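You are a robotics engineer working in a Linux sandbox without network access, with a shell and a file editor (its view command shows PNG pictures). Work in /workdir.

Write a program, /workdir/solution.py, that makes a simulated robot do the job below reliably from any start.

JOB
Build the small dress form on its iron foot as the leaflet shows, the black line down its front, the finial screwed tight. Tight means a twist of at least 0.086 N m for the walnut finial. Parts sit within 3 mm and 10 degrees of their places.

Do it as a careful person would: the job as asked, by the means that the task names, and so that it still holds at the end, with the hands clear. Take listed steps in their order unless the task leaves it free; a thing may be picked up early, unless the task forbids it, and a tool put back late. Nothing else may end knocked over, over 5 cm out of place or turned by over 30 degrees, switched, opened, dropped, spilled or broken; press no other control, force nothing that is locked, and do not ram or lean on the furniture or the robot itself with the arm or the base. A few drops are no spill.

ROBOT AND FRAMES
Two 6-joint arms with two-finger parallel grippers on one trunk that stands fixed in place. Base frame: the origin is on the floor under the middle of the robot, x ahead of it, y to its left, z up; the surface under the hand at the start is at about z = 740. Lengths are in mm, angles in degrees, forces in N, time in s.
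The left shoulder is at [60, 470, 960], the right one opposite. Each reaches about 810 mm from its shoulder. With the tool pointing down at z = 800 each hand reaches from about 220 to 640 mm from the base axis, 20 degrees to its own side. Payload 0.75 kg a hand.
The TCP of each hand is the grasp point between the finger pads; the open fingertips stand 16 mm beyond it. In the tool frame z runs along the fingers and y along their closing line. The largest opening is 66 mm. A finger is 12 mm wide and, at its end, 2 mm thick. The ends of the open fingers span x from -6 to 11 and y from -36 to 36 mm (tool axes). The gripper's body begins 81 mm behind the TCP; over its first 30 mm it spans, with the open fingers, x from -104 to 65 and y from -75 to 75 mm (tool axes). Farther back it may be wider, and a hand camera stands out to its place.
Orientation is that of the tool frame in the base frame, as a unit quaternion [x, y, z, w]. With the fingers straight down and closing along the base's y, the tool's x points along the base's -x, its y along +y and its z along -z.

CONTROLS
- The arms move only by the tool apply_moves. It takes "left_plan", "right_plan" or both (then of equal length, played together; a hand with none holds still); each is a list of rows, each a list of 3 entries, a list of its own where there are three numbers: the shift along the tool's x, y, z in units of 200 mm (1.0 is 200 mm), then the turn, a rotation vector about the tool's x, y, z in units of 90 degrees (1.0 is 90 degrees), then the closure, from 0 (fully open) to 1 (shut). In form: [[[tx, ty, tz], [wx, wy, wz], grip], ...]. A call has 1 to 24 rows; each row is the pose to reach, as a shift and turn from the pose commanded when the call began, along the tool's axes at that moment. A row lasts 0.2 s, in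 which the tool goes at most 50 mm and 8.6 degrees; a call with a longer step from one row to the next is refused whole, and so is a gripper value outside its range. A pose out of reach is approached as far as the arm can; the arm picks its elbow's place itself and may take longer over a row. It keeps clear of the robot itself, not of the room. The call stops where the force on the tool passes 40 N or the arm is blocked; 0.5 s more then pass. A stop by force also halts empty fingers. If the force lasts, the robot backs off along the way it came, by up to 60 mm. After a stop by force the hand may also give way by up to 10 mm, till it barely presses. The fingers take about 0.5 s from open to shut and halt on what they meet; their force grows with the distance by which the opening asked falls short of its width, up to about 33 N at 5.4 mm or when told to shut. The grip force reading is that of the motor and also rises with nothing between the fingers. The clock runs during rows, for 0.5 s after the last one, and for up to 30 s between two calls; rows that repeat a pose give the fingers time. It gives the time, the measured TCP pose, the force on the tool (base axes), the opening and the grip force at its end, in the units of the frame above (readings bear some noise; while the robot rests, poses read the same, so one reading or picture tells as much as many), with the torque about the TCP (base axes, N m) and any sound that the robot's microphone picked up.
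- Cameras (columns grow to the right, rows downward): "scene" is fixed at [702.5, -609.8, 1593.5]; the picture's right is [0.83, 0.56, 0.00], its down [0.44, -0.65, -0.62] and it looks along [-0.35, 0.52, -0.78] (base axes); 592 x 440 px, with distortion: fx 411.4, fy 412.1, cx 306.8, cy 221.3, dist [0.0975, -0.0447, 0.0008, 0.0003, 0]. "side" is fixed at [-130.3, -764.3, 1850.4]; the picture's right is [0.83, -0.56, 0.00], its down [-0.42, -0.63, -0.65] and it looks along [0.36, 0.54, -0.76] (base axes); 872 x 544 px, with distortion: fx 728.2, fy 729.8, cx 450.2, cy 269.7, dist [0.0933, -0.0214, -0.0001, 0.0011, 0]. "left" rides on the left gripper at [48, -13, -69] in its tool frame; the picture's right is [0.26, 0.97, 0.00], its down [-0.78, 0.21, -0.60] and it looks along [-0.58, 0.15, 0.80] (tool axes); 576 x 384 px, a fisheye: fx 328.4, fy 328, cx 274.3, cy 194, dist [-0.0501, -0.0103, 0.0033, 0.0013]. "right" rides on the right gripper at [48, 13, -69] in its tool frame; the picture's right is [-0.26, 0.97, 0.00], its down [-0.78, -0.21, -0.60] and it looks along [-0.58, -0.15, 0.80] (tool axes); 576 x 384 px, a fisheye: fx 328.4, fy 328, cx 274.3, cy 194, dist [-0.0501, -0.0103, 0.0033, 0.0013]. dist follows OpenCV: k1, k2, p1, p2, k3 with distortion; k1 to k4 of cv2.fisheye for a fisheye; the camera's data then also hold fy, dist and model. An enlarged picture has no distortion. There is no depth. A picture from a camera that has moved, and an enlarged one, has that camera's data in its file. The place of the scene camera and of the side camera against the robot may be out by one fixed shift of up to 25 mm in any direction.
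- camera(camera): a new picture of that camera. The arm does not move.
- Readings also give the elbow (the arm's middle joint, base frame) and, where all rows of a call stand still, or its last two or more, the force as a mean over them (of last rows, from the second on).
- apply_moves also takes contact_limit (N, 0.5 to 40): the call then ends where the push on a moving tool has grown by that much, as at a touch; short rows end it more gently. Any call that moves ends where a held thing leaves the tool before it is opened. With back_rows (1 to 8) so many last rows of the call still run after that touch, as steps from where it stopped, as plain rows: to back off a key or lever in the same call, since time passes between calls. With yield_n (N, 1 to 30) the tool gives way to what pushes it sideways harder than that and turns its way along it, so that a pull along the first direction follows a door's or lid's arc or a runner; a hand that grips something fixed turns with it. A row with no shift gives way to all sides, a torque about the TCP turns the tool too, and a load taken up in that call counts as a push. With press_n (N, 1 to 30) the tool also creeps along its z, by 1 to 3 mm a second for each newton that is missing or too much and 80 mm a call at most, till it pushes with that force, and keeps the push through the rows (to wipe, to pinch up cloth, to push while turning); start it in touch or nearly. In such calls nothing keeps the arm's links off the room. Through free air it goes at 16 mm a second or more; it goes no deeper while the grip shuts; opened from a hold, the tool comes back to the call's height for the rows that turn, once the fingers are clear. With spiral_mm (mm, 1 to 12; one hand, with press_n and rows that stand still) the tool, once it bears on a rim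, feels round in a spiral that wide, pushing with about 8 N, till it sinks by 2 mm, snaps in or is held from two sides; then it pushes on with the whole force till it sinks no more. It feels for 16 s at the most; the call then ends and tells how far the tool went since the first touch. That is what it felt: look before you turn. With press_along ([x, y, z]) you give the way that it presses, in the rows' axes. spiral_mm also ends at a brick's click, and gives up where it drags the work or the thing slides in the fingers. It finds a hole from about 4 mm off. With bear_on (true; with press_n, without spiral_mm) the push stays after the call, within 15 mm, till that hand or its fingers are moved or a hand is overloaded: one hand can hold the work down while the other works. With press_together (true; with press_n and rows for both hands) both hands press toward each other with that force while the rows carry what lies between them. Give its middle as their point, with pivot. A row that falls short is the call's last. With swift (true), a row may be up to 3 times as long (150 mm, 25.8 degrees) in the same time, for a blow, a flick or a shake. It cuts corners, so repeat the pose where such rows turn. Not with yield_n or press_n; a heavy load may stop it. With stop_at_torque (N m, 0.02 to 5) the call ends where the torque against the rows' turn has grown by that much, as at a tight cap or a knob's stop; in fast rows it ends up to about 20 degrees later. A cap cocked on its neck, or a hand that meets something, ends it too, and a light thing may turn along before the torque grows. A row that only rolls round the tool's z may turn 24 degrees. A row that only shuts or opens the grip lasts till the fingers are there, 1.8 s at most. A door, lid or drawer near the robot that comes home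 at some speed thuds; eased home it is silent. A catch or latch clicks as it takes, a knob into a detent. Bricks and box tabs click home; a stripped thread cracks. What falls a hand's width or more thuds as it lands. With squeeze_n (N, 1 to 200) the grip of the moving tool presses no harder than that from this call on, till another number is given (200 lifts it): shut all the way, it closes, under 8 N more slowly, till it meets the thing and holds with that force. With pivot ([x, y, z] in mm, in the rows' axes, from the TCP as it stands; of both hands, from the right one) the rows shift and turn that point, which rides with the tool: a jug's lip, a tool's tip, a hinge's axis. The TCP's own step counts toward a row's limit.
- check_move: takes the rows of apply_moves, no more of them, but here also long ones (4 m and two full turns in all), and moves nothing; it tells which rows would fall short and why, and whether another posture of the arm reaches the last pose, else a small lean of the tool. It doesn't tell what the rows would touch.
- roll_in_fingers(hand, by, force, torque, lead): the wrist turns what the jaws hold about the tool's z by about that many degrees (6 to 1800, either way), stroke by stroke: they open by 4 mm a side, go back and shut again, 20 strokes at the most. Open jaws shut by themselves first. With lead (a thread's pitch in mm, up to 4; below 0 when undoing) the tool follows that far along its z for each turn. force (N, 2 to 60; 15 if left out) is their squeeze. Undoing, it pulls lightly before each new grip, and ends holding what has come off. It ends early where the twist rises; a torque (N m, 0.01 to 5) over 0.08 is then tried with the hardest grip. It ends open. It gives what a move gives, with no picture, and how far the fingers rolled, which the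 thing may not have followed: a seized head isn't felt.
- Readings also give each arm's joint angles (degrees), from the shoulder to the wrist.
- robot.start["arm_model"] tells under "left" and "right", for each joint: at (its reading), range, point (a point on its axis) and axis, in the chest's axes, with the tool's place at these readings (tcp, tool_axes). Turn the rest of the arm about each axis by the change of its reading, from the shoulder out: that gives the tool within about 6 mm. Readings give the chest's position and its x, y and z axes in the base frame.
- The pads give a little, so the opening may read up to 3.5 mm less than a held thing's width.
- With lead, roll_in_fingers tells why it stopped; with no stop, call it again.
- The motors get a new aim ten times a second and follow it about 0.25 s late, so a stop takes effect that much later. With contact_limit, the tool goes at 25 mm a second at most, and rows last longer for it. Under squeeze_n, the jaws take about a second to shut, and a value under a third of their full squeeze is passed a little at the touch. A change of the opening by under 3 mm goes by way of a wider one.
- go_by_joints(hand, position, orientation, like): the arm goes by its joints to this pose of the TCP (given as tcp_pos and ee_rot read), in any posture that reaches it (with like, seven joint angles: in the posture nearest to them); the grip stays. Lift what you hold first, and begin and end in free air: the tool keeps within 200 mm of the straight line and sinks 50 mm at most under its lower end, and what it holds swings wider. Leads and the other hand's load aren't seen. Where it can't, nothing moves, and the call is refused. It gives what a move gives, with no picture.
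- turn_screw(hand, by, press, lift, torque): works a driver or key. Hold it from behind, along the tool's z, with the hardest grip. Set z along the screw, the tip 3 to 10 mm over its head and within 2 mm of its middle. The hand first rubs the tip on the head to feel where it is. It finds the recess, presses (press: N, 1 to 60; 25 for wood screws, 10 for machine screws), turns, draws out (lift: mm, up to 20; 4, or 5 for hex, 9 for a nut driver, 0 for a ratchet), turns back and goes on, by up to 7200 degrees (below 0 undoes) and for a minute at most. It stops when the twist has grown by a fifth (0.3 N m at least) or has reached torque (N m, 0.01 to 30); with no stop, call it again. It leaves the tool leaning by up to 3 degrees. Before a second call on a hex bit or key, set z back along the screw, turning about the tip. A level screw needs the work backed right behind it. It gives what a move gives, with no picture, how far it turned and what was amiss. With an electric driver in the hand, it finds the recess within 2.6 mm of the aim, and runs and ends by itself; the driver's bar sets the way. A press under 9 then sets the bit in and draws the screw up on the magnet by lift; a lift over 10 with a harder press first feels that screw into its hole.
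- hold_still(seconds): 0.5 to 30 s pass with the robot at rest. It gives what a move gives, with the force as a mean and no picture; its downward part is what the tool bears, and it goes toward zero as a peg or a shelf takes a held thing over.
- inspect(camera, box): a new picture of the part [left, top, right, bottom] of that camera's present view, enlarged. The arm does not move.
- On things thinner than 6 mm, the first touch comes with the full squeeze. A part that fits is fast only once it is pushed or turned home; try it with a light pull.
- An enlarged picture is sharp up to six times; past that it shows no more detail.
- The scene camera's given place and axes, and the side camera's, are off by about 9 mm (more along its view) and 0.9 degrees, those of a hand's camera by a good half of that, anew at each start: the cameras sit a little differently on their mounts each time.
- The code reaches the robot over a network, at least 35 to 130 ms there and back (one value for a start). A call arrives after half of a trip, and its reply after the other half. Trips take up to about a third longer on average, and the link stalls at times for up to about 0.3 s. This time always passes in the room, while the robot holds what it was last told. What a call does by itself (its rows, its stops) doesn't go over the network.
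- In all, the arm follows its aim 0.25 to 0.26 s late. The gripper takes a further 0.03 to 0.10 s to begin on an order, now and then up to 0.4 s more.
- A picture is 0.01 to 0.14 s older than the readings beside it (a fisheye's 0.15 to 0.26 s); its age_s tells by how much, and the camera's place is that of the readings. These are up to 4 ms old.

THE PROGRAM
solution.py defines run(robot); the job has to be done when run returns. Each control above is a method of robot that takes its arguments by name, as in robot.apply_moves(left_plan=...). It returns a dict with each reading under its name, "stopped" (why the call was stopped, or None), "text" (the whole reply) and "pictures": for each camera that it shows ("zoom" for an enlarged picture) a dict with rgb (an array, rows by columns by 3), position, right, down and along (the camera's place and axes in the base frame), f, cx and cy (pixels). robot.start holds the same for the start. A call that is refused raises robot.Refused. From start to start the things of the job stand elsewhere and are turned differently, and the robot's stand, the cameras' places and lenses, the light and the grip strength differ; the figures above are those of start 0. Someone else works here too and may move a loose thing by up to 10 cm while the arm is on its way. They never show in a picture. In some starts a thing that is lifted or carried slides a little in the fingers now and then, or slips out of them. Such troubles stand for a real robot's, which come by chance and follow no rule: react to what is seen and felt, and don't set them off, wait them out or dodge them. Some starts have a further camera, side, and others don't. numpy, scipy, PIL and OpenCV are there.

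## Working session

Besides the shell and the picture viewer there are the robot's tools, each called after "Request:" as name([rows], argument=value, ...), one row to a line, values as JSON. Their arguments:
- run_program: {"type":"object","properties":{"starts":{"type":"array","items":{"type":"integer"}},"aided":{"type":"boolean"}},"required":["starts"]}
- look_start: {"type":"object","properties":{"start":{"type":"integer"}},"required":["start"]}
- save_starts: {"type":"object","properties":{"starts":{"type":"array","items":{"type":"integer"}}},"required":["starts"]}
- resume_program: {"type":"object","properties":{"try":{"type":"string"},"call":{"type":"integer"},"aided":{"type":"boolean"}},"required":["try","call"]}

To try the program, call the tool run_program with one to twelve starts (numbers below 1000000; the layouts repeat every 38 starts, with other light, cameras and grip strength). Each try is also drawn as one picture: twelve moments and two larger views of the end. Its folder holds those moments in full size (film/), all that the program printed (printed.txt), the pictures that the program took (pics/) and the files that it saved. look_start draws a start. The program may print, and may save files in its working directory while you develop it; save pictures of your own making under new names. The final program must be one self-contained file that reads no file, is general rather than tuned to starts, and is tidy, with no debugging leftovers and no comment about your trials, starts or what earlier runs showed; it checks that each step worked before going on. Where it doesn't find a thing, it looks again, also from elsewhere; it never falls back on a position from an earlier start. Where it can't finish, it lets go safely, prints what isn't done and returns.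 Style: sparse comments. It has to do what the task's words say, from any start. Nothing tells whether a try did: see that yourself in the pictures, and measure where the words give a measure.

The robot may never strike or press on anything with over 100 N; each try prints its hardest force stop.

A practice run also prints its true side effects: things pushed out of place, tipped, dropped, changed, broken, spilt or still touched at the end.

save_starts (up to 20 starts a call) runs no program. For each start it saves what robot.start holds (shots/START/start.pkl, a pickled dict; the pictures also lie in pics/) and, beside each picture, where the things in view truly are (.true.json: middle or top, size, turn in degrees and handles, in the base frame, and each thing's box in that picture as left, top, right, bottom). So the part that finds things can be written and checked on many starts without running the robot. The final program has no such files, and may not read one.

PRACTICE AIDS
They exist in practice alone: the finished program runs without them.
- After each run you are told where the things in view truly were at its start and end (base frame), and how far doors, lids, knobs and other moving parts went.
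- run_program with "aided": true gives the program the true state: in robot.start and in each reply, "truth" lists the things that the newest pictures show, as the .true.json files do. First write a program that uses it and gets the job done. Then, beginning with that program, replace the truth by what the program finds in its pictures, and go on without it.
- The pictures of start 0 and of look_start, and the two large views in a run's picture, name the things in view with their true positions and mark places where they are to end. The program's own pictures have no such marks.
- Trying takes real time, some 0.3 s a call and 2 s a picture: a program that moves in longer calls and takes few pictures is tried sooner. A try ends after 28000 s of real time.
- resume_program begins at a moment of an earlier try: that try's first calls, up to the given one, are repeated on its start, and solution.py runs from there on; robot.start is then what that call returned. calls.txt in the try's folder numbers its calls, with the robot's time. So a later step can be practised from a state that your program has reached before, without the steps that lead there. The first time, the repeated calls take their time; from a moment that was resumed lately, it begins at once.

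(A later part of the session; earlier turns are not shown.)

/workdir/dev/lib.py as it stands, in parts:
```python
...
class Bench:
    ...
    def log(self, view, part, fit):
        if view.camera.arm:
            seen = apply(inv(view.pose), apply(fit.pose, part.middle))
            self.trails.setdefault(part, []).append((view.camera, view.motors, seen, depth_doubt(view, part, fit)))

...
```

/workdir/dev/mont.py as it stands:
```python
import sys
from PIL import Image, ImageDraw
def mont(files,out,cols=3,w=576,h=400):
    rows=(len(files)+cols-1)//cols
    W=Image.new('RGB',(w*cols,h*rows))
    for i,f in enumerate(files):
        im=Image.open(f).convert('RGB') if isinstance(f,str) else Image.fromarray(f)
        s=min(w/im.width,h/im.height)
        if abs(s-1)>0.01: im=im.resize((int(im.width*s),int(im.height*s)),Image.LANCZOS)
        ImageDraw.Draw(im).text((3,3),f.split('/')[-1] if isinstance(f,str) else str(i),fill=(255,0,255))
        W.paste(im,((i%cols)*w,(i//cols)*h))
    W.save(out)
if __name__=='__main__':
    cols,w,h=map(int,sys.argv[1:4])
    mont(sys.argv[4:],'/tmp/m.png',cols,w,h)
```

Request:
run_program(starts=[1,3,4,5,9,10,12,15,16,18,19,40])

```text
start 1: the program ran to its end; ended at 930 s after 632 calls; force stops 0; side effects: none; picture: runs/013_start1/film.png
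truly, at the start (base frame, mm): black iron foot middle [504.0, -142.0, 763.0], turned -107.0 degrees; walnut column middle [319.0, -52.0, 781.0], turned 8.0 degrees; walnut hem plate middle [335.0, 197.0, 760.0], turned -118.0 degrees; linen hem section middle [376.0, -558.0, 763.0], turned -36.0 degrees; linen hip section middle [314.0, 73.0, 765.0], turned 81.0 degrees; linen belly section middle [494.0, -522.0, 765.0], turned 50.0 degrees; linen waist section middle [428.0, 247.0, 763.0], turned 50.0 degrees; linen rib section middle [304.0, -285.0, 765.0], turned -45.0 degrees; linen bust section middle [545.0, 149.0, 765.0], turned 37.0 degrees; linen shoulder section middle [518.0, -317.0, 765.0], turned -126.0 degrees; linen neck middle [581.0, -442.0, 769.0], turned 39.0 degrees; silver neck ring middle [401.0, 13.0, 754.0], turned -73.0 degrees; walnut finial middle [345.0, -94.0, 761.0], turned -173.0 degrees; dress form work board middle [423.0, -155.0, 744.0], turned -89.0 degrees; dress form leaflet middle [752.0, -131.0, 873.0], turned -79.0 degrees
truly, at the end (base frame, mm): black iron foot middle [428.0, -207.0, 763.0], turned -107.0 degrees; walnut column middle [429.0, -207.0, 801.0], turned -111.0 degrees; walnut hem plate middle [430.0, -207.0, 835.0], turned -115.0 degrees; linen hem section middle [431.0, -208.0, 853.0], turned -117.0 degrees; linen hip section middle [431.0, -208.0, 877.0], turned -118.0 degrees; linen belly section middle [430.0, -207.0, 901.0], turned -120.0 degrees; linen waist section middle [428.0, -206.0, 925.0], turned -121.0 degrees; linen rib section middle [425.0, -205.0, 949.0], turned -121.0 degrees; linen bust section middle [424.0, -205.0, 973.0], turned -119.0 degrees; linen shoulder section middle [427.0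, -207.0, 997.0], turned -118.0 degrees; linen neck middle [428.0, -207.0, 1024.0], turned -114.0 degrees; silver neck ring middle [429.0, -208.0, 1029.0], turned -113.0 degrees; walnut finial middle [428.0, -207.0, 1047.0], turned 153.0 degrees
The dress form is built and its finial is tight.

start 3: the program ran to its end; ended at 699 s after 499 calls; force stops 0; side effects: none; picture: runs/013_start3/film.png
truly, at the start (base frame, mm): black iron foot middle [518.0, 94.0, 763.0], turned -90.0 degrees; walnut column middle [422.0, 439.0, 781.0], turned -179.0 degrees; walnut hem plate middle [536.0, 228.0, 760.0], turned 87.0 degrees; linen hem section middle [434.0, -47.0, 765.0], turned -24.0 degrees; linen hip section middle [579.0, 410.0, 765.0], turned -17.0 degrees; linen belly section middle [333.0, -205.0, 765.0], turned -138.0 degrees; linen waist section middle [348.0, 347.0, 765.0], turned 91.0 degrees; linen rib section middle [573.0, -241.0, 765.0], turned -44.0 degrees; linen bust section middle [407.0, 141.0, 765.0], turned -87.0 degrees; linen shoulder section middle [430.0, -313.0, 762.0], turned 166.0 degrees; linen neck middle [551.0, -96.0, 769.0], turned -78.0 degrees; silver neck ring middle [321.0, 9.0, 754.0], turned -176.0 degrees; walnut finial middle [343.0, 145.0, 761.0], turned -90.0 degrees; dress form work board middle [458.0, 94.0, 744.0], turned -90.0 degrees
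truly, at the end (base frame, mm): black iron foot middle [442.0, 250.0, 763.0], turned -91.0 degrees; walnut column middle [442.0, 250.0, 801.0], turned -95.0 degrees; walnut hem plate middle [444.0, 250.0, 835.0], turned -99.0 degrees; linen hem section middle [444.0, 250.0, 853.0], turned -101.0 degrees; linen hip section middle [444.0, 250.0, 877.0], turned -103.0 degrees; linen belly section middle [443.0, 250.0, 901.0], turned -105.0 degrees; linen waist section middle [442.0, 251.0, 925.0], turned -106.0 degrees; linen rib section middle [439.0, 252.0, 949.0], turned -108.0 degrees; linen bust section middle [438.0, 253.0, 973.0], turned -107.0 degrees; linen shoulder section middle [441.0, 252.0, 997.0], turned -106.0 degrees; linen neck middle [443.0, 251.0, 1024.0], turned -102.0 degrees; silver neck ring middle [442.0, 251.0, 1029.0], turned -161.0 degrees; walnut finial middle [442.0, 251.0, 1047.0], turned -106.0 degrees
The dress form is built and its finial is tight.

start 4: the program ran to its end; ended at 738 s after 476 calls; force stops 0; side effects: none; picture: runs/013_start4/film.png
truly, at the start (base frame, mm): black iron foot middle [569.0, -7.0, 763.0], turned 69.0 degrees; walnut column middle [404.0, 95.0, 781.0], turned 97.0 degrees; walnut hem plate middle [385.0, 228.0, 760.0], turned 86.0 degrees; linen hem section middle [349.0, -335.0, 765.0], turned -106.0 degrees; linen hip section middle [576.0, 247.0, 765.0], turned -178.0 degrees; linen belly section middle [624.0, -203.0, 765.0], turned -79.0 degrees; linen waist section middle [482.0, 381.0, 765.0], turned -169.0 degrees; linen rib section middle [328.0, -149.0, 765.0], turned -142.0 degrees; linen bust section middle [321.0, 127.0, 765.0], turned 101.0 degrees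; linen shoulder section middle [491.0, -147.0, 765.0], turned -102.0 degrees; linen neck middle [501.0, -318.0, 769.0], turned -12.0 degrees; silver neck ring middle [299.0, 265.0, 753.0], turned -83.0 degrees; walnut finial middle [425.0, 48.0, 761.0], turned -29.0 degrees; dress form work board middle [463.0, -2.0, 744.0], turned -91.0 degrees
truly, at the end (base frame, mm): black iron foot middle [430.0, 237.0, 763.0], turned 68.0 degrees; walnut column middle [430.0, 237.0, 801.0], turned 68.0 degrees; walnut hem plate middle [429.0, 237.0, 835.0], turned 68.0 degrees; linen hem section middle [429.0, 238.0, 853.0], turned 69.0 degrees; linen hip section middle [429.0, 237.0, 877.0], turned 68.0 degrees; linen belly section middle [430.0, 237.0, 901.0], turned 68.0 degrees; linen waist section middle [432.0, 237.0, 925.0], turned 68.0 degrees; linen rib section middle [435.0, 235.0, 949.0], turned 68.0 degrees; linen bust section middle [436.0, 235.0, 973.0], turned 68.0 degrees; linen shoulder section middle [433.0, 236.0, 997.0], turned 68.0 degrees; linen neck middle [432.0, 236.0, 1024.0], turned 68.0 degrees; silver neck ring middle [299.0, 266.0, 752.0], turned -83.0 degrees; walnut finial middle [426.0, 48.0, 761.0], turned -29.0 degrees
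Not done: the ring is not on, the finial is not on (the left arm stopped: short of its aim).

start 5: the program ran to its end; ended at 752 s after 475 calls; force stops 0; side effects: none; picture: runs/013_start5/film.png
truly, at the start (base frame, mm): black iron foot middle [522.0, -10.0, 763.0], turned -90.0 degrees; walnut column middle [570.0, 82.0, 781.0], turned 129.0 degrees; walnut hem plate middle [323.0, 59.0, 760.0], turned 87.0 degrees; linen hem section middle [450.0, -243.0, 765.0], turned -146.0 degrees; linen hip section middle [466.0, 253.0, 765.0], turned -96.0 degrees; linen belly section middle [548.0, -365.0, 765.0], turned 142.0 degrees; linen waist section middle [407.0, 105.0, 765.0], turned 60.0 degrees; linen rib section middle [316.0, -157.0, 765.0], turned 123.0 degrees; linen bust section middle [489.0, 395.0, 763.0], turned 121.0 degrees; linen shoulder section middle [568.0, -202.0, 765.0], turned 18.0 degrees; linen neck middle [453.0, -121.0, 769.0], turned -132.0 degrees; silver neck ring middle [625.0, 104.0, 754.0], turned 61.0 degrees; walnut finial middle [387.0, 37.0, 761.0], turned -167.0 degrees; dress form work board middle [462.0, -10.0, 744.0], turned -90.0 degrees
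truly, at the end (base frame, mm): black iron foot middle [400.0, 185.0, 763.0], turned -90.0 degrees; walnut column middle [400.0, 185.0, 801.0], turned -90.0 degrees; walnut hem plate middle [402.0, 185.0, 835.0], turned -90.0 degrees; linen hem section middle [402.0, 184.0, 853.0], turned -89.0 degrees; linen hip section middle [402.0, 184.0, 877.0], turned -89.0 degrees; linen belly section middle [400.0, 184.0, 901.0], turned -89.0 degrees; linen waist section middle [399.0, 183.0, 925.0], turned -89.0 degrees; linen rib section middle [396.0, 183.0, 949.0], turned -89.0 degrees; linen bust section middle [395.0, 183.0, 973.0], turned -89.0 degrees; linen shoulder section middle [567.0, -201.0, 765.0], turned 18.0 degrees; linen neck middle [454.0, -121.0, 769.0], turned -132.0 degrees; silver neck ring middle [625.0, 104.0, 754.0], turned 61.0 degrees; walnut finial middle [387.0, 37.0, 761.0], turned -167.0 degrees
Not done: the shoulder is not on, the neck is not on, the ring is not on, the finial is not on (the fingers missed the shoulder).

start 9: the program ran to its end; ended at 635 s after 506 calls; force stops 0; side effects: none; picture: runs/013_start9/film.png
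truly, at the start (base frame, mm): black iron foot middle [522.0, 40.0, 763.0], turned -90.0 degrees; walnut column middle [554.0, 342.0, 781.0], turned 13.0 degrees; walnut hem plate middle [601.0, 219.0, 760.0], turned 150.0 degrees; linen hem section middle [390.0, -242.0, 765.0], turned -99.0 degrees; linen hip section middle [447.0, 326.0, 765.0], turned -97.0 degrees; linen belly section middle [485.0, -173.0, 765.0], turned 124.0 degrees; linen waist section middle [336.0, 346.0, 765.0], turned 57.0 degrees; linen rib section middle [561.0, -292.0, 765.0], turned -91.0 degrees; linen bust section middle [363.0, 190.0, 765.0], turned -149.0 degrees; linen shoulder section middle [330.0, -77.0, 765.0], turned 112.0 degrees; linen neck middle [367.0, -383.0, 752.0], turned -178.0 degrees; silver neck ring middle [458.0, 150.0, 754.0], turned -146.0 degrees; walnut finial middle [371.0, 103.0, 761.0], turned -63.0 degrees; dress form work board middle [462.0, 40.0, 744.0], turned -90.0 degrees
truly, at the end (base frame, mm): black iron foot middle [405.0, 193.0, 763.0], turned -88.0 degrees; walnut column middle [405.0, 193.0, 801.0], turned -87.0 degrees; walnut hem plate middle [406.0, 193.0, 835.0], turned -88.0 degrees; linen hem section middle [406.0, 194.0, 853.0], turned -88.0 degrees; linen hip section middle [406.0, 194.0, 877.0], turned -89.0 degrees; linen belly section middle [404.0, 193.0, 901.0], turned -89.0 degrees; linen waist section middle [402.0, 193.0, 925.0], turned -89.0 degrees; linen rib section middle [400.0, 193.0, 949.0], turned -89.0 degrees; linen bust section middle [399.0, 193.0, 973.0], turned -89.0 degrees; linen shoulder section middle [402.0, 193.0, 997.0], turned -89.0 degrees; linen neck middle [340.0, -3.0, 769.0], turned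 -114.0 degrees; silver neck ring middle [565.0, 281.0, 754.0], turned -99.0 degrees; walnut finial middle [371.0, 103.0, 761.0], turned -63.0 degrees; dress form work board middle [462.0, 40.0, 744.0], turned -90.0 degrees
Not done: the neck is not on, the ring is not on, the finial is not on (the right arm stopped: short of its aim).

start 10: the program ran to its end; ended at 873 s after 580 calls; force stops 0; side effects: none; picture: runs/013_start10/film.png
truly, at the start (base frame, mm): black iron foot middle [558.0, 284.0, 763.0], turned 13.0 degrees; walnut column middle [660.0, 428.0, 754.0], turned 89.0 degrees; walnut hem plate middle [448.0, 612.0, 760.0], turned 30.0 degrees; linen hem section middle [418.0, -96.0, 765.0], turned 26.0 degrees; linen hip section middle [502.0, 411.0, 765.0], turned 12.0 degrees; linen belly section middle [563.0, 18.0, 765.0], turned -13.0 degrees; linen waist section middle [319.0, 327.0, 765.0], turned 126.0 degrees; linen rib section middle [362.0, 180.0, 765.0], turned 0.0 degrees; linen bust section middle [571.0, 535.0, 765.0], turned 178.0 degrees; linen shoulder section middle [584.0, 152.0, 765.0], turned 41.0 degrees; linen neck middle [328.0, -23.0, 769.0], turned 18.0 degrees; silver neck ring middle [436.0, 206.0, 754.0], turned 109.0 degrees; walnut finial middle [431.0, 340.0, 761.0], turned -77.0 degrees; dress form work board middle [462.0, 290.0, 744.0], turned -90.0 degrees
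truly, at the end (base frame, mm): black iron foot middle [488.0, 322.0, 763.0], turned 12.0 degrees; walnut column middle [488.0, 321.0, 801.0], turned 13.0 degrees; walnut hem plate middle [488.0, 323.0, 835.0], turned 13.0 degrees; linen hem section middle [488.0, 324.0, 853.0], turned 13.0 degrees; linen hip section middle [487.0, 324.0, 877.0], turned 13.0 degrees; linen belly section middle [488.0, 323.0, 901.0], turned 13.0 degrees; linen waist section middle [489.0, 321.0, 925.0], turned 13.0 degrees; linen rib section middle [490.0, 318.0, 949.0], turned 13.0 degrees; linen bust section middle [491.0, 316.0, 973.0], turned 13.0 degrees; linen shoulder section middle [422.0, 488.0, 765.0], turned 4.0 degrees; linen neck middle [328.0, -23.0, 769.0], turned 18.0 degrees; silver neck ring middle [436.0, 206.0, 754.0], turned 109.0 degrees; walnut finial middle [336.0, 431.0, 761.0], turned -81.0 degrees; dress form work board middle [462.0, 290.0, 744.0], turned -90.0 degrees
Not done: the shoulder is not on, the neck is not on, the ring is not on, the finial is not on (the shoulder has shifted in the fingers).

start 12: the program ran to its end; ended at 993 s after 681 calls; force stops 0; side effects: form knob is still touched; picture: runs/013_start12/film.png
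truly, at the start (base frame, mm): black iron foot middle [555.0, -67.0, 763.0], turned 47.0 degrees; walnut column middle [488.0, 311.0, 781.0], turned 36.0 degrees; walnut hem plate middle [532.0, 229.0, 760.0], turned -176.0 degrees; linen hem section middle [339.0, -88.0, 765.0], turned 176.0 degrees; linen hip section middle [455.0, 89.0, 765.0], turned -111.0 degrees; linen belly section middle [523.0, -429.0, 765.0], turned 168.0 degrees; linen waist section middle [323.0, 286.0, 765.0], turned 145.0 degrees; linen rib section middle [598.0, -209.0, 765.0], turned 169.0 degrees; linen bust section middle [356.0, 181.0, 765.0], turned 170.0 degrees; linen shoulder section middle [454.0, -277.0, 765.0], turned -139.0 degrees; linen neck middle [426.0, -113.0, 769.0], turned 18.0 degrees; silver neck ring middle [370.0, -286.0, 754.0], turned 56.0 degrees; walnut finial middle [434.0, -28.0, 761.0], turned 152.0 degrees; dress form work board middle [456.0, -58.0, 744.0], turned -90.0 degrees
truly, at the end (base frame, mm): black iron foot middle [380.0, -151.0, 763.0], turned 47.0 degrees; walnut column middle [380.0, -151.0, 801.0], turned 48.0 degrees; walnut hem plate middle [379.0, -150.0, 835.0], turned 48.0 degrees; linen hem section middle [380.0, -150.0, 853.0], turned 48.0 degrees; linen hip section middle [379.0, -150.0, 877.0], turned 47.0 degrees; linen belly section middle [380.0, -151.0, 901.0], turned 47.0 degrees; linen waist section middle [382.0, -152.0, 925.0], turned 47.0 degrees; linen rib section middle [385.0, -154.0, 949.0], turned 48.0 degrees; linen bust section middle [386.0, -154.0, 973.0], turned 48.0 degrees; linen shoulder section middle [384.0, -152.0, 997.0], turned 48.0 degrees; linen neck middle [371.0, -150.0, 1038.0], turned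 49.0 degrees; silver neck ring middle [373.0, -150.0, 1042.0], turned 82.0 degrees; walnut finial middle [382.0, -149.0, 1064.0], turned 138.0 degrees; dress form work board middle [456.0, -58.0, 744.0], turned -90.0 degrees
Not done: the finial is not on (there is no place for the finial).

start 15: the program ran to its end; ended at 803 s after 526 calls; force stops 0; side effects: none; picture: runs/013_start15/film.png
truly, at the start (base frame, mm): black iron foot middle [510.0, 8.0, 763.0], turned -110.0 degrees; walnut column middle [570.0, 282.0, 781.0], turned 157.0 degrees; walnut hem plate middle [562.0, 159.0, 760.0], turned -134.0 degrees; linen hem section middle [334.0, -317.0, 765.0], turned 118.0 degrees; linen hip section middle [356.0, 170.0, 765.0], turned 159.0 degrees; linen belly section middle [552.0, -221.0, 765.0], turned 27.0 degrees; linen waist section middle [340.0, 397.0, 762.0], turned 94.0 degrees; linen rib section middle [338.0, -137.0, 765.0], turned -119.0 degrees; linen bust section middle [489.0, 287.0, 765.0], turned -117.0 degrees; linen shoulder section middle [508.0, -406.0, 765.0], turned -88.0 degrees; linen neck middle [471.0, -193.0, 769.0], turned -16.0 degrees; silver neck ring middle [411.0, -140.0, 754.0], turned -176.0 degrees; walnut finial middle [305.0, 35.0, 761.0], turned -12.0 degrees; dress form work board middle [462.0, -10.0, 744.0], turned -90.0 degrees; dress form leaflet middle [782.0, 86.0, 873.0], turned -82.0 degrees
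truly, at the end (base frame, mm): black iron foot middle [362.0, 152.0, 763.0], turned -110.0 degrees; walnut column middle [362.0, 152.0, 801.0], turned -114.0 degrees; walnut hem plate middle [363.0, 151.0, 835.0], turned -118.0 degrees; linen hem section middle [364.0, 151.0, 853.0], turned -120.0 degrees; linen hip section middle [364.0, 151.0, 877.0], turned -121.0 degrees; linen belly section middle [363.0, 152.0, 901.0], turned -123.0 degrees; linen waist section middle [362.0, 153.0, 925.0], turned -124.0 degrees; linen rib section middle [359.0, 155.0, 949.0], turned -124.0 degrees; linen bust section middle [358.0, 155.0, 973.0], turned -122.0 degrees; linen shoulder section middle [361.0, 154.0, 997.0], turned -121.0 degrees; linen neck middle [363.0, 153.0, 1024.0], turned -118.0 degrees; silver neck ring middle [363.0, 153.0, 1029.0], turned -156.0 degrees; walnut finial middle [363.0, 153.0, 1047.0], turned -48.0 degrees
The dress form is built and its finial is tight.

start 16: the program ran to its end; ended at 1196 s after 778 calls; force stops 0; side effects: form knob on the floor; picture: runs/013_start16/film.png
truly, at the start (base frame, mm): black iron foot middle [545.0, 12.0, 763.0], turned -89.0 degrees; walnut column middle [605.0, 223.0, 781.0], turned 84.0 degrees; walnut hem plate middle [538.0, 311.0, 760.0], turned -64.0 degrees; linen hem section middle [356.0, -390.0, 765.0], turned -26.0 degrees; linen hip section middle [479.0, 179.0, 765.0], turned 9.0 degrees; linen belly section middle [581.0, -264.0, 765.0], turned 27.0 degrees; linen waist section middle [361.0, 349.0, 765.0], turned 72.0 degrees; linen rib section middle [524.0, -379.0, 765.0], turned 152.0 degrees; linen bust section middle [341.0, -66.0, 765.0],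 turned 10.0 degrees; linen shoulder section middle [543.0, -135.0, 765.0], turned -116.0 degrees; linen neck middle [308.0, -214.0, 769.0], turned 103.0 degrees; silver neck ring middle [567.0, 114.0, 754.0], turned 154.0 degrees; walnut finial middle [346.0, 48.0, 761.0], turned -89.0 degrees; dress form work board middle [461.0, -1.0, 744.0], turned -89.0 degrees
truly, at the end (base frame, mm): black iron foot middle [445.0, -241.0, 763.0], turned -87.0 degrees; walnut column middle [445.0, -240.0, 801.0], turned -86.0 degrees; walnut hem plate middle [447.0, -240.0, 835.0], turned -86.0 degrees; linen hem section middle [447.0, -240.0, 853.0], turned -86.0 degrees; linen hip section middle [448.0, -241.0, 877.0], turned -86.0 degrees; linen belly section middle [446.0, -240.0, 901.0], turned -86.0 degrees; linen waist section middle [445.0, -240.0, 925.0], turned -86.0 degrees; linen rib section middle [442.0, -240.0, 949.0], turned -86.0 degrees; linen bust section middle [441.0, -240.0, 973.0], turned -86.0 degrees; linen shoulder section middle [444.0, -239.0, 997.0], turned -86.0 degrees; linen neck middle [587.0, -75.0, 760.0], turned 81.0 degrees; silver neck ring middle [299.0, 134.0, 763.0], turned 141.0 degrees; walnut finial middle [-290.0, 409.0, 13.0], turned 53.0 degrees
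Not done: the neck is not on, the ring is not on, the finial is not on (the neck is not to be seen).

start 18: the program ran to its end; ended at 760 s after 527 calls; force stops 0; side effects: none; picture: runs/013_start18/film.png
truly, at the start (base frame, mm): black iron foot middle [536.0, 5.0, 763.0], turned 123.0 degrees; walnut column middle [428.0, 215.0, 781.0], turned -53.0 degrees; walnut hem plate middle [338.0, 221.0, 760.0], turned -57.0 degrees; linen hem section middle [433.0, -293.0, 765.0], turned -124.0 degrees; linen hip section middle [310.0, 88.0, 765.0], turned -59.0 degrees; linen belly section middle [600.0, -158.0, 765.0], turned 132.0 degrees; linen waist section middle [431.0, 310.0, 765.0], turned 142.0 degrees; linen rib section middle [350.0, -164.0, 765.0], turned 15.0 degrees; linen bust section middle [533.0, 330.0, 765.0], turned -49.0 degrees; linen shoulder section middle [486.0, -180.0, 765.0], turned -18.0 degrees; linen neck middle [528.0, -302.0, 769.0], turned -135.0 degrees; silver neck ring middle [379.0, 0.0, 754.0], turned -107.0 degrees; walnut finial middle [410.0, 55.0, 761.0], turned -14.0 degrees; dress form work board middle [448.0, 15.0, 744.0], turned -88.0 degrees
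truly, at the end (base frame, mm): black iron foot middle [425.0, 211.0, 763.0], turned 123.0 degrees; walnut column middle [425.0, 211.0, 801.0], turned 119.0 degrees; walnut hem plate middle [424.0, 210.0, 835.0], turned 115.0 degrees; linen hem section middle [423.0, 209.0, 853.0], turned 113.0 degrees; linen hip section middle [423.0, 209.0, 877.0], turned 112.0 degrees; linen belly section middle [424.0, 210.0, 901.0], turned 110.0 degrees; linen waist section middle [425.0, 210.0, 925.0], turned 108.0 degrees; linen rib section middle [428.0, 211.0, 949.0], turned 108.0 degrees; linen bust section middle [429.0, 212.0, 973.0], turned 110.0 degrees; linen shoulder section middle [426.0, 211.0, 997.0], turned 112.0 degrees; linen neck middle [424.0, 211.0, 1024.0], turned 115.0 degrees; silver neck ring middle [424.0, 211.0, 1029.0], turned -103.0 degrees; walnut finial middle [424.0, 211.0, 1047.0], turned -25.0 degrees
The dress form is built and its finial is tight.

start 19: the program ran to its end; ended at 854 s after 534 calls; force stops 0; side effects: form lid is still touched; picture: runs/013_start19/film.png
truly, at the start (base frame, mm): black iron foot middle [516.0, -9.0, 763.0], turned -90.0 degrees; walnut column middle [412.0, 368.0, 781.0], turned 51.0 degrees; walnut hem plate middle [582.0, 226.0, 760.0], turned 100.0 degrees; linen hem section middle [335.0, -380.0, 765.0], turned 15.0 degrees; linen hip section middle [469.0, 253.0, 765.0], turned -139.0 degrees; linen belly section middle [572.0, -137.0, 765.0], turned 53.0 degrees; linen waist section middle [345.0, 397.0, 763.0], turned 89.0 degrees; linen rib section middle [454.0, -399.0, 765.0], turned 76.0 degrees; linen bust section middle [354.0, 206.0, 765.0], turned -130.0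 degrees; linen shoulder section middle [434.0, -283.0, 765.0], turned -106.0 degrees; linen neck middle [513.0, -283.0, 769.0], turned -165.0 degrees; silver neck ring middle [615.0, 43.0, 754.0], turned 28.0 degrees; walnut finial middle [379.0, 35.0, 761.0], turned 28.0 degrees; dress form work board middle [456.0, -9.0, 744.0], turned -90.0 degrees
truly, at the end (base frame, mm): black iron foot middle [380.0, -162.0, 763.0], turned -90.0 degrees; walnut column middle [380.0, -161.0, 801.0], turned -90.0 degrees; walnut hem plate middle [381.0, -161.0, 835.0], turned -90.0 degrees; linen hem section middle [382.0, -161.0, 853.0], turned -90.0 degrees; linen hip section middle [382.0, -160.0, 877.0], turned -90.0 degrees; linen belly section middle [380.0, -160.0, 901.0], turned -90.0 degrees; linen waist section middle [379.0, -159.0, 925.0], turned -90.0 degrees; linen rib section middle [376.0, -159.0, 949.0], turned -90.0 degrees; linen bust section middle [375.0, -159.0, 973.0], turned -90.0 degrees; linen shoulder section middle [378.0, -159.0, 997.0], turned -90.0 degrees; linen neck middle [380.0, -159.0, 1024.0], turned -89.0 degrees; silver neck ring middle [123.0, -33.0, 145.0], turned 68.0 degrees; walnut finial middle [379.0, 35.0, 761.0], turned 28.0 degrees
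Not done: the ring is not on, the finial is not on (no arm can bring the ring within reach).

start 40: the program ran to its end; ended at 1258 s after 1086 calls; force stops 0; side effects: none; picture: runs/013_start40/film.png
truly, at the start (base frame, mm): black iron foot middle [461.0, -72.0, 763.0], turned 179.0 degrees; walnut column middle [365.0, 277.0, 781.0], turned -121.0 degrees; walnut hem plate middle [251.0, 142.0, 760.0], turned -86.0 degrees; linen hem section middle [531.0, -186.0, 765.0], turned -158.0 degrees; linen hip section middle [451.0, 265.0, 765.0], turned 99.0 degrees; linen belly section middle [353.0, -139.0, 765.0], turned 93.0 degrees; linen waist section middle [326.0, 349.0, 762.0], turned -80.0 degrees; linen rib section middle [287.0, -272.0, 765.0], turned -145.0 degrees; linen bust section middle [413.0, 107.0, 765.0], turned 75.0 degrees; linen shoulder section middle [351.0, -378.0, 765.0], turned 78.0 degrees; linen neck middle [545.0, -344.0, 769.0], turned 35.0 degrees; silver neck ring middle [593.0, 47.0, 745.0], turned 112.0 degrees; walnut finial middle [293.0, -15.0, 761.0], turned -87.0 degrees; dress form work board middle [410.0, -58.0, 744.0], turned -87.0 degrees; dress form leaflet middle [758.0, -48.0, 873.0], turned -82.0 degrees
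truly, at the end (base frame, mm): black iron foot middle [382.0, -153.0, 763.0], turned 179.0 degrees; walnut column middle [382.0, -153.0, 801.0], turned 179.0 degrees; walnut hem plate middle [383.0, -154.0, 835.0], turned 179.0 degrees; linen hem section middle [383.0, -154.0, 853.0], turned 179.0 degrees; linen hip section middle [384.0, -154.0, 877.0], turned 179.0 degrees; linen belly section middle [384.0, -152.0, 901.0], turned 179.0 degrees; linen waist section middle [261.0, 57.0, 765.0], turned 146.0 degrees; linen rib section middle [287.0, -272.0, 765.0], turned -145.0 degrees; linen bust section middle [413.0, 107.0, 765.0], turned 75.0 degrees; linen shoulder section middle [351.0, -378.0, 765.0], turned 78.0 degrees; linen neck middle [545.0, -344.0, 769.0], turned 35.0 degrees; silver neck ring middle [593.0, 47.0, 745.0], turned 112.0 degrees; walnut finial middle [265.0, -26.0, 761.0], turned -71.0 degrees; dress form work board middle [410.0, -58.0, 744.0], turned -87.0 degrees
Not done: the waist is not on, the rib is not on, the bust is not on, the shoulder is not on, the neck is not on, the ring is not on, the finial is not on (no arm can bring the waist within reach).
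```

```bash
cd /workdir; for s in 1 3 4 5 9 10 12 15 16 18 19 40; do echo "== $s $(tail -1 runs/013_start$s/log.txt)"; grep -E "TROUBLE|SOUND|Error|twists" runs/013_start$s/log.txt | awk '{t=$1;$1="";$2=""; if(!($0 in s)){o[n++]=$0;f[$0]=t}; s[$0]++} END{for(i=0;i<n;i++) print "  ",f[o[i]],"x" s[o[i]],o[i]}' | cut -c1-150; done
```

```text
== 1  930.4 c632 END cpu 34 wall 1816
   462.8 x5   TROUBLE the shoulder has shifted in the fingers
   665.1 x1   TROUBLE a pose is out of the right arm's reach
   920.1 x1   twists [ 0. 0. 0. 6. 7. 12. 11. 8. 12. 14. 13.] 3.0
== 3  699.2 c499 END cpu 27 wall 1431
   689.8 x1   twists [ 0. 0. 0. 7. 11. 12. 10. 10. 11. 12. 13. 12. 18.] 4.0
== 4  738.2 c476 END cpu 30 wall 1097
   71.4 x1   TROUBLE the left arm stopped: stopped in row 8 (left hand): the held thing left the tool; the commanded pose is now the measured one
   179.0 x1   TROUBLE the hem is not where it was
   593.9 x11   TROUBLE the left arm stopped: short of its aim
== 5  751.7 c475 END cpu 28 wall 1187
   245.1 x2   TROUBLE the hem has shifted in the fingers
   379.4 x1   SOUND heard: thud
   379.4 x1   TROUBLE the left arm stopped: stopped in row 11 (left hand): the held thing left the tool; the commanded pose is now the measured one
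   532.3 x10   TROUBLE the fingers missed the shoulder
== 9  635.5 c506 END cpu 25 wall 997
   314.1 x1   TROUBLE the fingers missed the belly
   548.9 x58   TROUBLE the right arm stopped: short of its aim
== 10  872.7 c580 END cpu 39 wall 1443
   336.8 x1   TROUBLE the belly has shifted in the fingers
   506.9 x12   TROUBLE the shoulder has shifted in the fingers
== 12  993.3 c681 END cpu 77 wall 1638
   553.2 x10   TROUBLE the shoulder has shifted in the fingers
   993.3 x1   TROUBLE the finial has shifted in the fingers
   993.3 x34   TROUBLE there is no place for the finial
== 15  802.6 c526 END cpu 24 wall 1521
   791.8 x1   twists [ 0. 0. 0. 8. 11. 8. 9. 12. 13. 13.] 4.0
== 16 1196.0 c778 END cpu 181 wall 2117
   302.5 x2   TROUBLE the right arm stopped: stopped in row 3 (right hand): the held thing left the tool; the commanded pose is now the measured one
   704.8 x1   SOUND heard: thud, thud
   715.7 x1   SOUND heard: thud
   717.3 x1   SOUND heard: thud, thud, thud
   720.6 x1   TROUBLE the finial is not between the fingers
   735.2 x1   TROUBLE the finial is not in its place
   763.3 x1   TROUBLE the ring is not in its place
   787.4 x1   TROUBLE the neck is not in its place
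   849.9 x7   TROUBLE the neck is not to be seen
== 18  760.2 c527 END cpu 30 wall 1440
   471.8 x1   TROUBLE the shoulder has shifted in the fingers
   750.5 x1   twists [ 0. 0. 0. 10. 12. 9. 10. 6. 15. 15. 15.] 4.0
== 19  854.3 c534 END cpu 106 wall 1462
   154.3 x1   TROUBLE the plate is not where it was
   625.0 x1   SOUND heard: thud, thud
   625.0 x1   TROUBLE the right arm stopped: stopped in row 14 (right hand): the held thing left the tool; the commanded pose is now the measured one
   647.1 x6   TROUBLE the ring is not where it was
   711.0 x1   TROUBLE the ring is not to be seen
   762.0 x2   TROUBLE the ring lies differently
   810.8 x1   TROUBLE the right arm stopped: short of its aim
   825.5 x1   TROUBLE no arm can bring the ring within reach
== 40 1258.0 c1086 END cpu 54 wall 1912
   295.0 x1   TROUBLE the right arm stopped: stopped in row 2 (right hand): the held thing left the tool; the commanded pose is now the measured one
   368.2 x1   TROUBLE the right arm stopped: stopped in row 8 (right hand): the held thing left the tool; the commanded pose is now the measured one
   388.9 x1   TROUBLE no arm can bring the waist within reach
```

```bash
cd /workdir; cat > dev/lg.sh <<'EOF'
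#!/bin/bash
# lg.sh run_startS t0 t1
awk -v a=$2 -v b=$3 '$1>=a && $1<=b' /workdir/runs/$1/log.txt | sed 's/\[ */[/g; s/  */ /g' | cut -c1-${4:-130}
EOF
chmod +x dev/lg.sh; dev/lg.sh 013_start10 478 545; echo; dev/lg.sh 013_start12 540 580; echo;  dev/lg.sh 013_start5 520 556
```

```text
 478.7 c315 look 54 left shoulder q0.91 s1.00 [1. 0.2 3.6] [-0.2 -0.2 0.8]
 483.9 c319 closed w 9.7 [1.2 -0.1 2.2] [-0.1 -0.5 -0.2]
 485.0 c320 put [527.1 151.1 748.7]
 486.6 c322 look 55 left shoulder NONE
 486.6 c323 look 56 left shoulder NONE
 493.4 c328 == TAKE shoulder left grip(z31 y0 l0 o23) [527.1 151.1 748.7]
 495.3 c330 look 57 left shoulder q0.91 s1.00 [3.8 -2.5 2.8] [-0.4 -0. -0.1]
 500.4 c334 closed w 9.7 [1.3 -1. 4.3] [-0.2 -0.2 -0.2]
 506.9 c338 look 58 left shoulder NONE
 506.9 c339 look 59 left shoulder NONE
 506.9 c339 TROUBLE the shoulder has shifted in the fingers
 509.1 c340 put [544.8 498.8 748.7]
 512.4 c342 look 60 left shoulder q0.85 s0.49 [-1.2 -0.1 2.8] [-0.1 0.5 -0.4]
 523.6 c349 look 61 left bust q0.76 s1.00 [0.2 0.1 -0.3] [-0.5 -0.2 0. ]
 523.6 c349 centred [0. 0. 0.]
 523.6 c349 == TAKE shoulder left grip(z31 y0 l0 o23) [544.8 498.8 748.7]
 527.9 c351 look 62 left shoulder q0.92 s1.00 [1.4 -2.5 0.8] [-0.1 0.1 0.7]
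 532.9 c355 closed w 9.7 [0.7 -0.6 2. ] [-0.1 -0.3 0.2]
 539.0 c359 look 63 left shoulder NONE
 539.0 c360 look 64 left shoulder NONE
 539.0 c360 TROUBLE the shoulder has shifted in the fingers
 541.2 c361 put [544.8 498.8 748.7]
 544.5 c363 look 65 left shoulder q0.84 s0.48 [0.2 -0.1 0.5] [-0.2 0.6 -0.2]

 542.3 c362 closed w 9.8 [0.6 0.3 -0.3] [-0.1 0.1 0.1]
 553.2 c367 look 58 right shoulder NONE
 553.2 c368 look 59 right shoulder NONE
 553.2 c368 TROUBLE the shoulder has shifted in the fingers
 555.2 c369 put [557.6 -204.6 750.2]
 558.2 c371 look 60 right shoulder NONE
 558.2 c372 look 61 right shoulder NONE
 569.2 c379 look 62 right bust q0.82 s1.00 [-0.3 0.3 0.1] [0.3 -0.2 0.1]
 569.2 c379 centred [0. 0. 0.]
 569.2 c379 == TAKE shoulder right grip(z31 y0 l0 o23) [557.6 -204.6 750.2]
 573.7 c381 look 63 right shoulder q0.90 s1.00 [0.4 0.4 -1.6] [0.3 -0.2 0.4]
 578.6 c385 closed w 9.8 [-0.2 -0.1 0.3] [-0.1 -0. -0.3]

 520.4 c353 look 63 left bust q0.93 s1.00 [-0. 0.2 0.1] [-0.6 -0.4 0.2]
 520.4 c353 SEATED bust [-0. 0.2 0.1] [-0.6 -0.4 0.2]
 520.4 c353 == TAKE shoulder right grip(z31 y0 l0 o23) [575.3 -197. 751.4]
 527.3 c356 look 64 right shoulder q0.91 s1.00 [-10.5 -5. -3.3] [-0.4 0.5 0.1]
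 532.3 c360 closed w 0.0 [0.4 0.5 1.5] [-0.1 -0.1 0.2]
 532.3 c360 TROUBLE the fingers missed the shoulder
 537.8 c363 hunted [('shoulder', (array([574.2, -198.2, 751.4]), 0))]
 544.6 c366 look 65 left bust q0.83 s1.00 [-0. -0.5 -0.2] [-0.8 -0.1 0. ]
 544.6 c366 centred [0. 0. 0.]
 544.6 c366 == TAKE shoulder right grip(z31 y0 l0 o23) [574.2 -198.2 751.4]
 551.9 c369 look 66 right shoulder q0.90 s1.00 [-9.5 -3.8 -3.4] [-0.4 0.5 -0.8]
 555.8 c372 closed w 0.0 [0.2 -0.4 -1.4] [-0.1 -0.1 0.1]
 555.8 c372 TROUBLE the fingers missed the shoulder
```

```bash
cd /workdir; python3 dev/mont.py 4 420 320 runs/013_start10/v/05[578]*.jpg runs/013_start10/v/060*.jpg runs/013_start12/v/058*.jpg runs/013_start12/v/060*.jpg runs/013_start5/v/064*.jpg runs/013_start5/v/066*.jpg; grep -h " cal " runs/013_start{5,10,12}/log.txt; grep -E "TAKE|closed|look" runs/013_start5/log.txt | grep -A3 "TAKE.*right" | head -24 | cut -c1-110
```

```text
  38.9 c23 cal left [-1.4 -0.7  0.1  5.6 -1.6 -0.2] [ 1.7  3.3  5.  -0.4 -0.1 -0.1] 742.4
  38.9 c23 cal right [-1.6  2.8 -4.1  2.5  3.3  3.6] [ 3.7 -4.3  9.8  0.1 -0.5 -0.4] 742.4
  42.2 c23 cal left [-0.8 -0.4  0.2  4.  -0.6 -3.8] [-2.2 -1.3 -2.9  0.1 -0.3 -0.3] 739.4
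  42.2 c23 cal right [ 0.2  0.  -0.1  0.5 -2.   0.3] [-0.5  0.3  2.8 -0.1 -0.4 -0.3] 739.4
  37.7 c23 cal left [-1.   0.3 -0.6  1.5 -1.5  2.7] [-0.8 -0.6 -1.1  0.3 -0.   0.1] 741.0
  37.7 c23 cal right [ 0.4 -0.  -0.  -3.1  0.9  3.6] [ 3.  -3.6 -2.3 -0.2  0.1  0. ] 741.0
 201.4 c124 == TAKE hem right grip(z12 y180 l0 o66) [ 455.4 -238.6  751.4]
 208.6 c127 look 19 right hem q0.94 s1.00 [-1.7  0.3 -0.7] [-0.5  0.2 -0.9]
 213.0 c130 closed w 54.4 [-0.9 -0.1 -1.4] [-0.1  0.2  0. ]
 216.9 c133 look 20 right hem q0.91 s0.93 [-2.3  1.1 -2.3] [-0.4 -0.   0. ]
--
 339.6 c228 == TAKE belly right grip(z12 y180 l0 o66) [ 555.1 -361.6  751.4]
 346.1 c231 look 42 right belly q0.86 s1.00 [-1.5  0.1 -1.5] [ 0.2  0.5 -0.8]
 350.6 c234 closed w 46.4 [-0.3 -0.7 -1.4] [-0.   0.1 -0.3]
 355.3 c237 look 43 right belly q0.89 s0.91 [ 0.6  2.  -2.5] [0.1 0.6 0.2]
--
 520.4 c353 == TAKE shoulder right grip(z31 y0 l0 o23) [ 575.3 -197.   751.4]
 527.3 c356 look 64 right shoulder q0.91 s1.00 [-10.5  -5.   -3.3] [-0.4  0.5  0.1]
 532.3 c360 closed w 0.0 [0.4 0.5 1.5] [-0.1 -0.1  0.2]
 544.6 c366 look 65 left bust q0.83 s1.00 [-0.  -0.5 -0.2] [-0.8 -0.1  0. ]
 544.6 c366 == TAKE shoulder right grip(z31 y0 l0 o23) [ 574.2 -198.2  751.4]
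 551.9 c369 look 66 right shoulder q0.90 s1.00 [-9.5 -3.8 -3.4] [-0.4  0.5 -0.8]
 555.8 c372 closed w 0.0 [ 0.2 -0.4 -1.4] [-0.1 -0.1  0.1]
 568.0 c378 look 67 left bust q0.83 s1.00 [ 0.2 -0.5 -0. ] [-0.8 -0.2 -0.1]
 568.0 c378 == TAKE shoulder right grip(z31 y0 l0 o23) [ 574.2 -197.2  751.4]
 575.3 c381 look 68 right shoulder q0.89 s1.00 [-9.8 -3.3 -3.4] [-0.3  0.5 -0.6]
 580.3 c385 closed w 0.0 [2.9 1.5 3.4] [ 0.5 -0.5 -0.1]
 592.4 c391 look 69 left bust q0.83 s1.00 [-0.1 -0.4  0.3] [-0.8 -0.1  0.1]
 592.4 c391 == TAKE shoulder right grip(z31 y0 l0 o23) [ 573.8 -197.1  751.4]
 599.4 c394 look 70 right shoulder q0.90 s1.00 [-8.1 -3.5 -3.6] [-0.4  0.2 -0.7]
```

View /tmp/m.png

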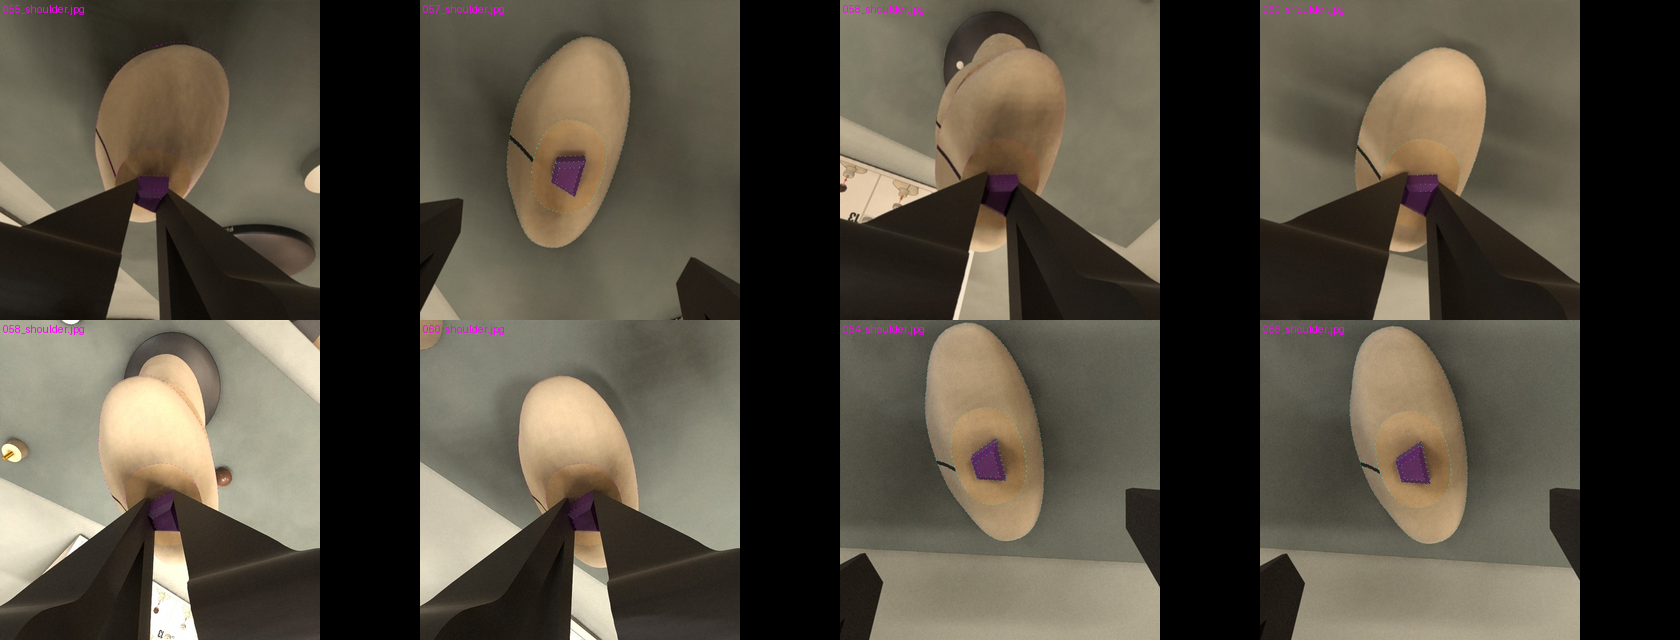

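```bash
cd /workdir; dev/lg.sh 013_start4 575 640 | head -14; echo; dev/lg.sh 013_start9 520 551; echo;  dev/lg.sh 013_start12 965 993.3 | head -32; echo; dev/lg.sh 013_start16 685 721
```

```text
 577.0 c380 lower 4.0 0 [2.1 -1.1 3.2] [0.5 0.9 -0.2]
 577.0 c381 look 61 left neck q0.91 s0.79 [0. 0. 0.] [0. -0. -0.2]
 577.0 c381 engaged? [2.1 -1.1 3.3] [0.5 0.9 -0.4]
 578.6 c382 lower -1 0.0 [0.3 0. 0.4] [1. 1.8 -0. ]
 580.0 c383 lower -9 0.0 [1. -0.9 -0.3] [1. 1.9 -0. ]
 584.2 c388 look 62 left neck q0.92 s0.78 [0.6 -0.2 -0.5] [-0.2 -0.5 -0.5]
 584.2 c388 SEATED neck [0.6 -0.2 -0.5] [-0.2 -0.5 -0.5]
 584.2 c388 == TAKE ring left grip(z9 y209 l0 o37) [305. 264.8 751.8]
 593.0 c391 look 63 left ring q0.93 s1.00 [-0.4 0.9 -2.3] [0.2 2.2 0.9]
 593.9 c392 TROUBLE the left arm stopped: short of its aim
 601.5 c397 look 64 left neck q0.85 s0.79 [0.7 -0.6 0. ] [-0.3 -0.6 -0.3]
 601.5 c397 centred [0. 0. 0.]
 601.5 c397 == TAKE ring left grip(z9 y195 l0 o53) [303.9 266. 751.4]
 606.1 c399 look 65 left ring q0.93 s1.00 [0.8 -0.4 -1.9] [-0.2 0.1 0.3]

 520.0 c369 lower 4.0 0 [1.2 -1.7 2.5] [0.9 1.2 -0.1]
 520.0 c370 look 59 left shoulder NONE
 520.0 c371 look 60 left shoulder NONE
 520.0 c371 engaged? [1.2 -1.7 2.5] [0.9 1.2 -0.1]
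 521.7 c372 lower -1 0.0 [0.8 -0.7 0.2] [1.3 1.6 -0.1]
 523.0 c373 lower -9 0.0 [2.3 -1.8 -0.3] [1.4 1.8 -0.1]
 527.4 c378 look 61 left shoulder q0.88 s0.83 [-0. 0.2 0.1] [0.1 0.1 -0.2]
 527.4 c378 SEATED shoulder [-0. 0.2 0.1] [0.1 0.1 -0.2]
 527.4 c378 == TAKE neck right grip(z12 y90 l-44 o51) [369.6 -362.2 753. ]
 533.3 c381 look 62 right neck q0.91 s1.00 [2.7 1.5 4.3] [2.2 -0.6 -0.7]
 536.8 c384 closed w 25.2 [-0.3 0.1 -1. ] [-0.1 0.3 0.3]
 537.8 c385 put [343.9 -3.2 748.4]
 543.6 c388 look 63 right neck q0.92 s0.78 [-0.3 -0.3 0.8] [-1. 0.1 -0.1]
 548.9 c392 TROUBLE the right arm stopped: short of its aim
 550.6 c394 TROUBLE the right arm stopped: short of its aim

 965.2 c658 look 129 right finial q0.73 s0.69 [1. -0.5 0.6] [0.1 -0.1 0.3]
 971.8 c663 == TAKE finial right grip(z15 y419 l0 o49) [355.1 21.9 750.2]
 975.4 c665 look 130 right finial q0.81 s1.00 [-0.1 2.2 1.1] [3.8 -2.2 -2. ]
 980.1 c669 closed w 24.8 [-0.5 0.2 0.5] [-0.1 -0.1 0.1]
 985.8 c673 look 131 right finial q0.74 s0.68 [0.2 0.3 1.7] [0.1 -0.2 -0.2]
 987.3 c674 trim [-0.8 0.6 0.1] [-0.8 0.4 14.7] [0.1 0.2 0.1]
 988.1 c675 trim [0.4 -1.4 0.2] [-1.4 -1.9 14.8] [-0.4 0.4 0. ]
 990.3 c677 lower 5 0 [1.7 1. 4.9] [-0.8 0.9 0.1]
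 990.3 c678 look 132 right finial q0.63 s0.60 [6.1 -1.5 4.2] [0.9 -36.3 1. ]
 990.3 c678 engaged? [7.8 -0.5 9.2] [0.1 -35.4 0.9]
 993.3 c681 look 133 right finial q0.71 s0.60 [0.3 0.3 0.1] [1. -1. 2.2]
 993.3 c681 TROUBLE the finial has shifted in the fingers
 993.3 c681 TROUBLE there is no place for the finial
 993.3 c681 TROUBLE there is no place for the finial
 993.3 c681 TROUBLE there is no place for the finial
 993.3 c681 TROUBLE there is no place for the finial
 993.3 c681 TROUBLE there is no place for the finial
 993.3 c681 TROUBLE there is no place for the finial
 993.3 c681 TROUBLE there is no place for the finial
 993.3 c681 TROUBLE there is no place for the finial
 993.3 c681 TROUBLE there is no place for the finial
 993.3 c681 TROUBLE there is no place for the finial
 993.3 c681 TROUBLE there is no place for the finial
 993.3 c681 TROUBLE there is no place for the finial
 993.3 c681 TROUBLE there is no place for the finial
 993.3 c681 TROUBLE there is no place for the finial
 993.3 c681 TROUBLE there is no place for the finial
 993.3 c681 TROUBLE there is no place for the finial
 993.3 c681 TROUBLE there is no place for the finial
 993.3 c681 TROUBLE there is no place for the finial
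 993.3 c681 TROUBLE there is no place for the finial
 993.3 c681 TROUBLE there is no place for the finial

 688.0 c453 lower 1 5 [1.4 1.6 -0.1] [-1.3 2.1 0.3]
 688.0 c454 look 74 right finial q0.56 s0.76 [2.8 -4.7 4.4] [-2.1 34.9 2.9]
 688.0 c454 engaged? [4.2 -3.1 4.3] [-3.3 36.9 3.6]
 691.7 c457 look 75 right finial q0.78 s0.75 [-0.3 3.5 2.7] [4.6 -15.5 3.7]
 693.4 c458 trim [2.7 1. -1. ] [1.6 -1.2 15.3] [-0.1 -0.5 -0. ]
 694.2 c459 trim [1.8 -0.7 -0.8] [0. -2.1 15.1] [-0.2 -0. -0.2]
 696.5 c461 lower 5 0 [3.4 0.6 14.7] [-0.4 -0.5 0.3]
 700.0 c462 lower 4 3 [6. 1. 13.9] [-0.4 -0.4 0.3]
 703.4 c463 lower 1 5 [8.1 0.9 13.8] [-0.6 -0.8 0.2]
 704.8 c464 SOUND heard: thud, thud
 706.2 c466 look 76 right finial q0.81 s0.75 [-0. -0.1 0.2] [1.2 2.4 0.3]
 707.7 c467 trim [0.4 0.8 -1.3] [0.1 -0.1 14.6] [0.1 0.4 -0.1]
 708.5 c468 trim [-1.4 -0.7 0.7] [-1.8 -0.5 13.4] [-0.1 0.8 -0. ]
 710.8 c470 lower 5 0 [0.9 1. 4.2] [-1.2 1.4 -0. ]
 710.8 c471 look 77 right finial q0.80 s0.76 [-0.4 0.3 0.1] [0.7 1.4 -0.6]
 710.8 c471 engaged? [0.5 1.3 4.2] [-0.5 2.8 -0.5]
 712.4 c472 lower 3 0.0 [-0.2 0.1 -0.2] [-2. 3.9 0.2]
 715.7 c475 SOUND heard: thud
 717.3 c476 SOUND heard: thud, thud, thud
 720.6 c479 look 78 right finial NONE
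 720.6 c479 TROUBLE the finial is not between the fingers
```

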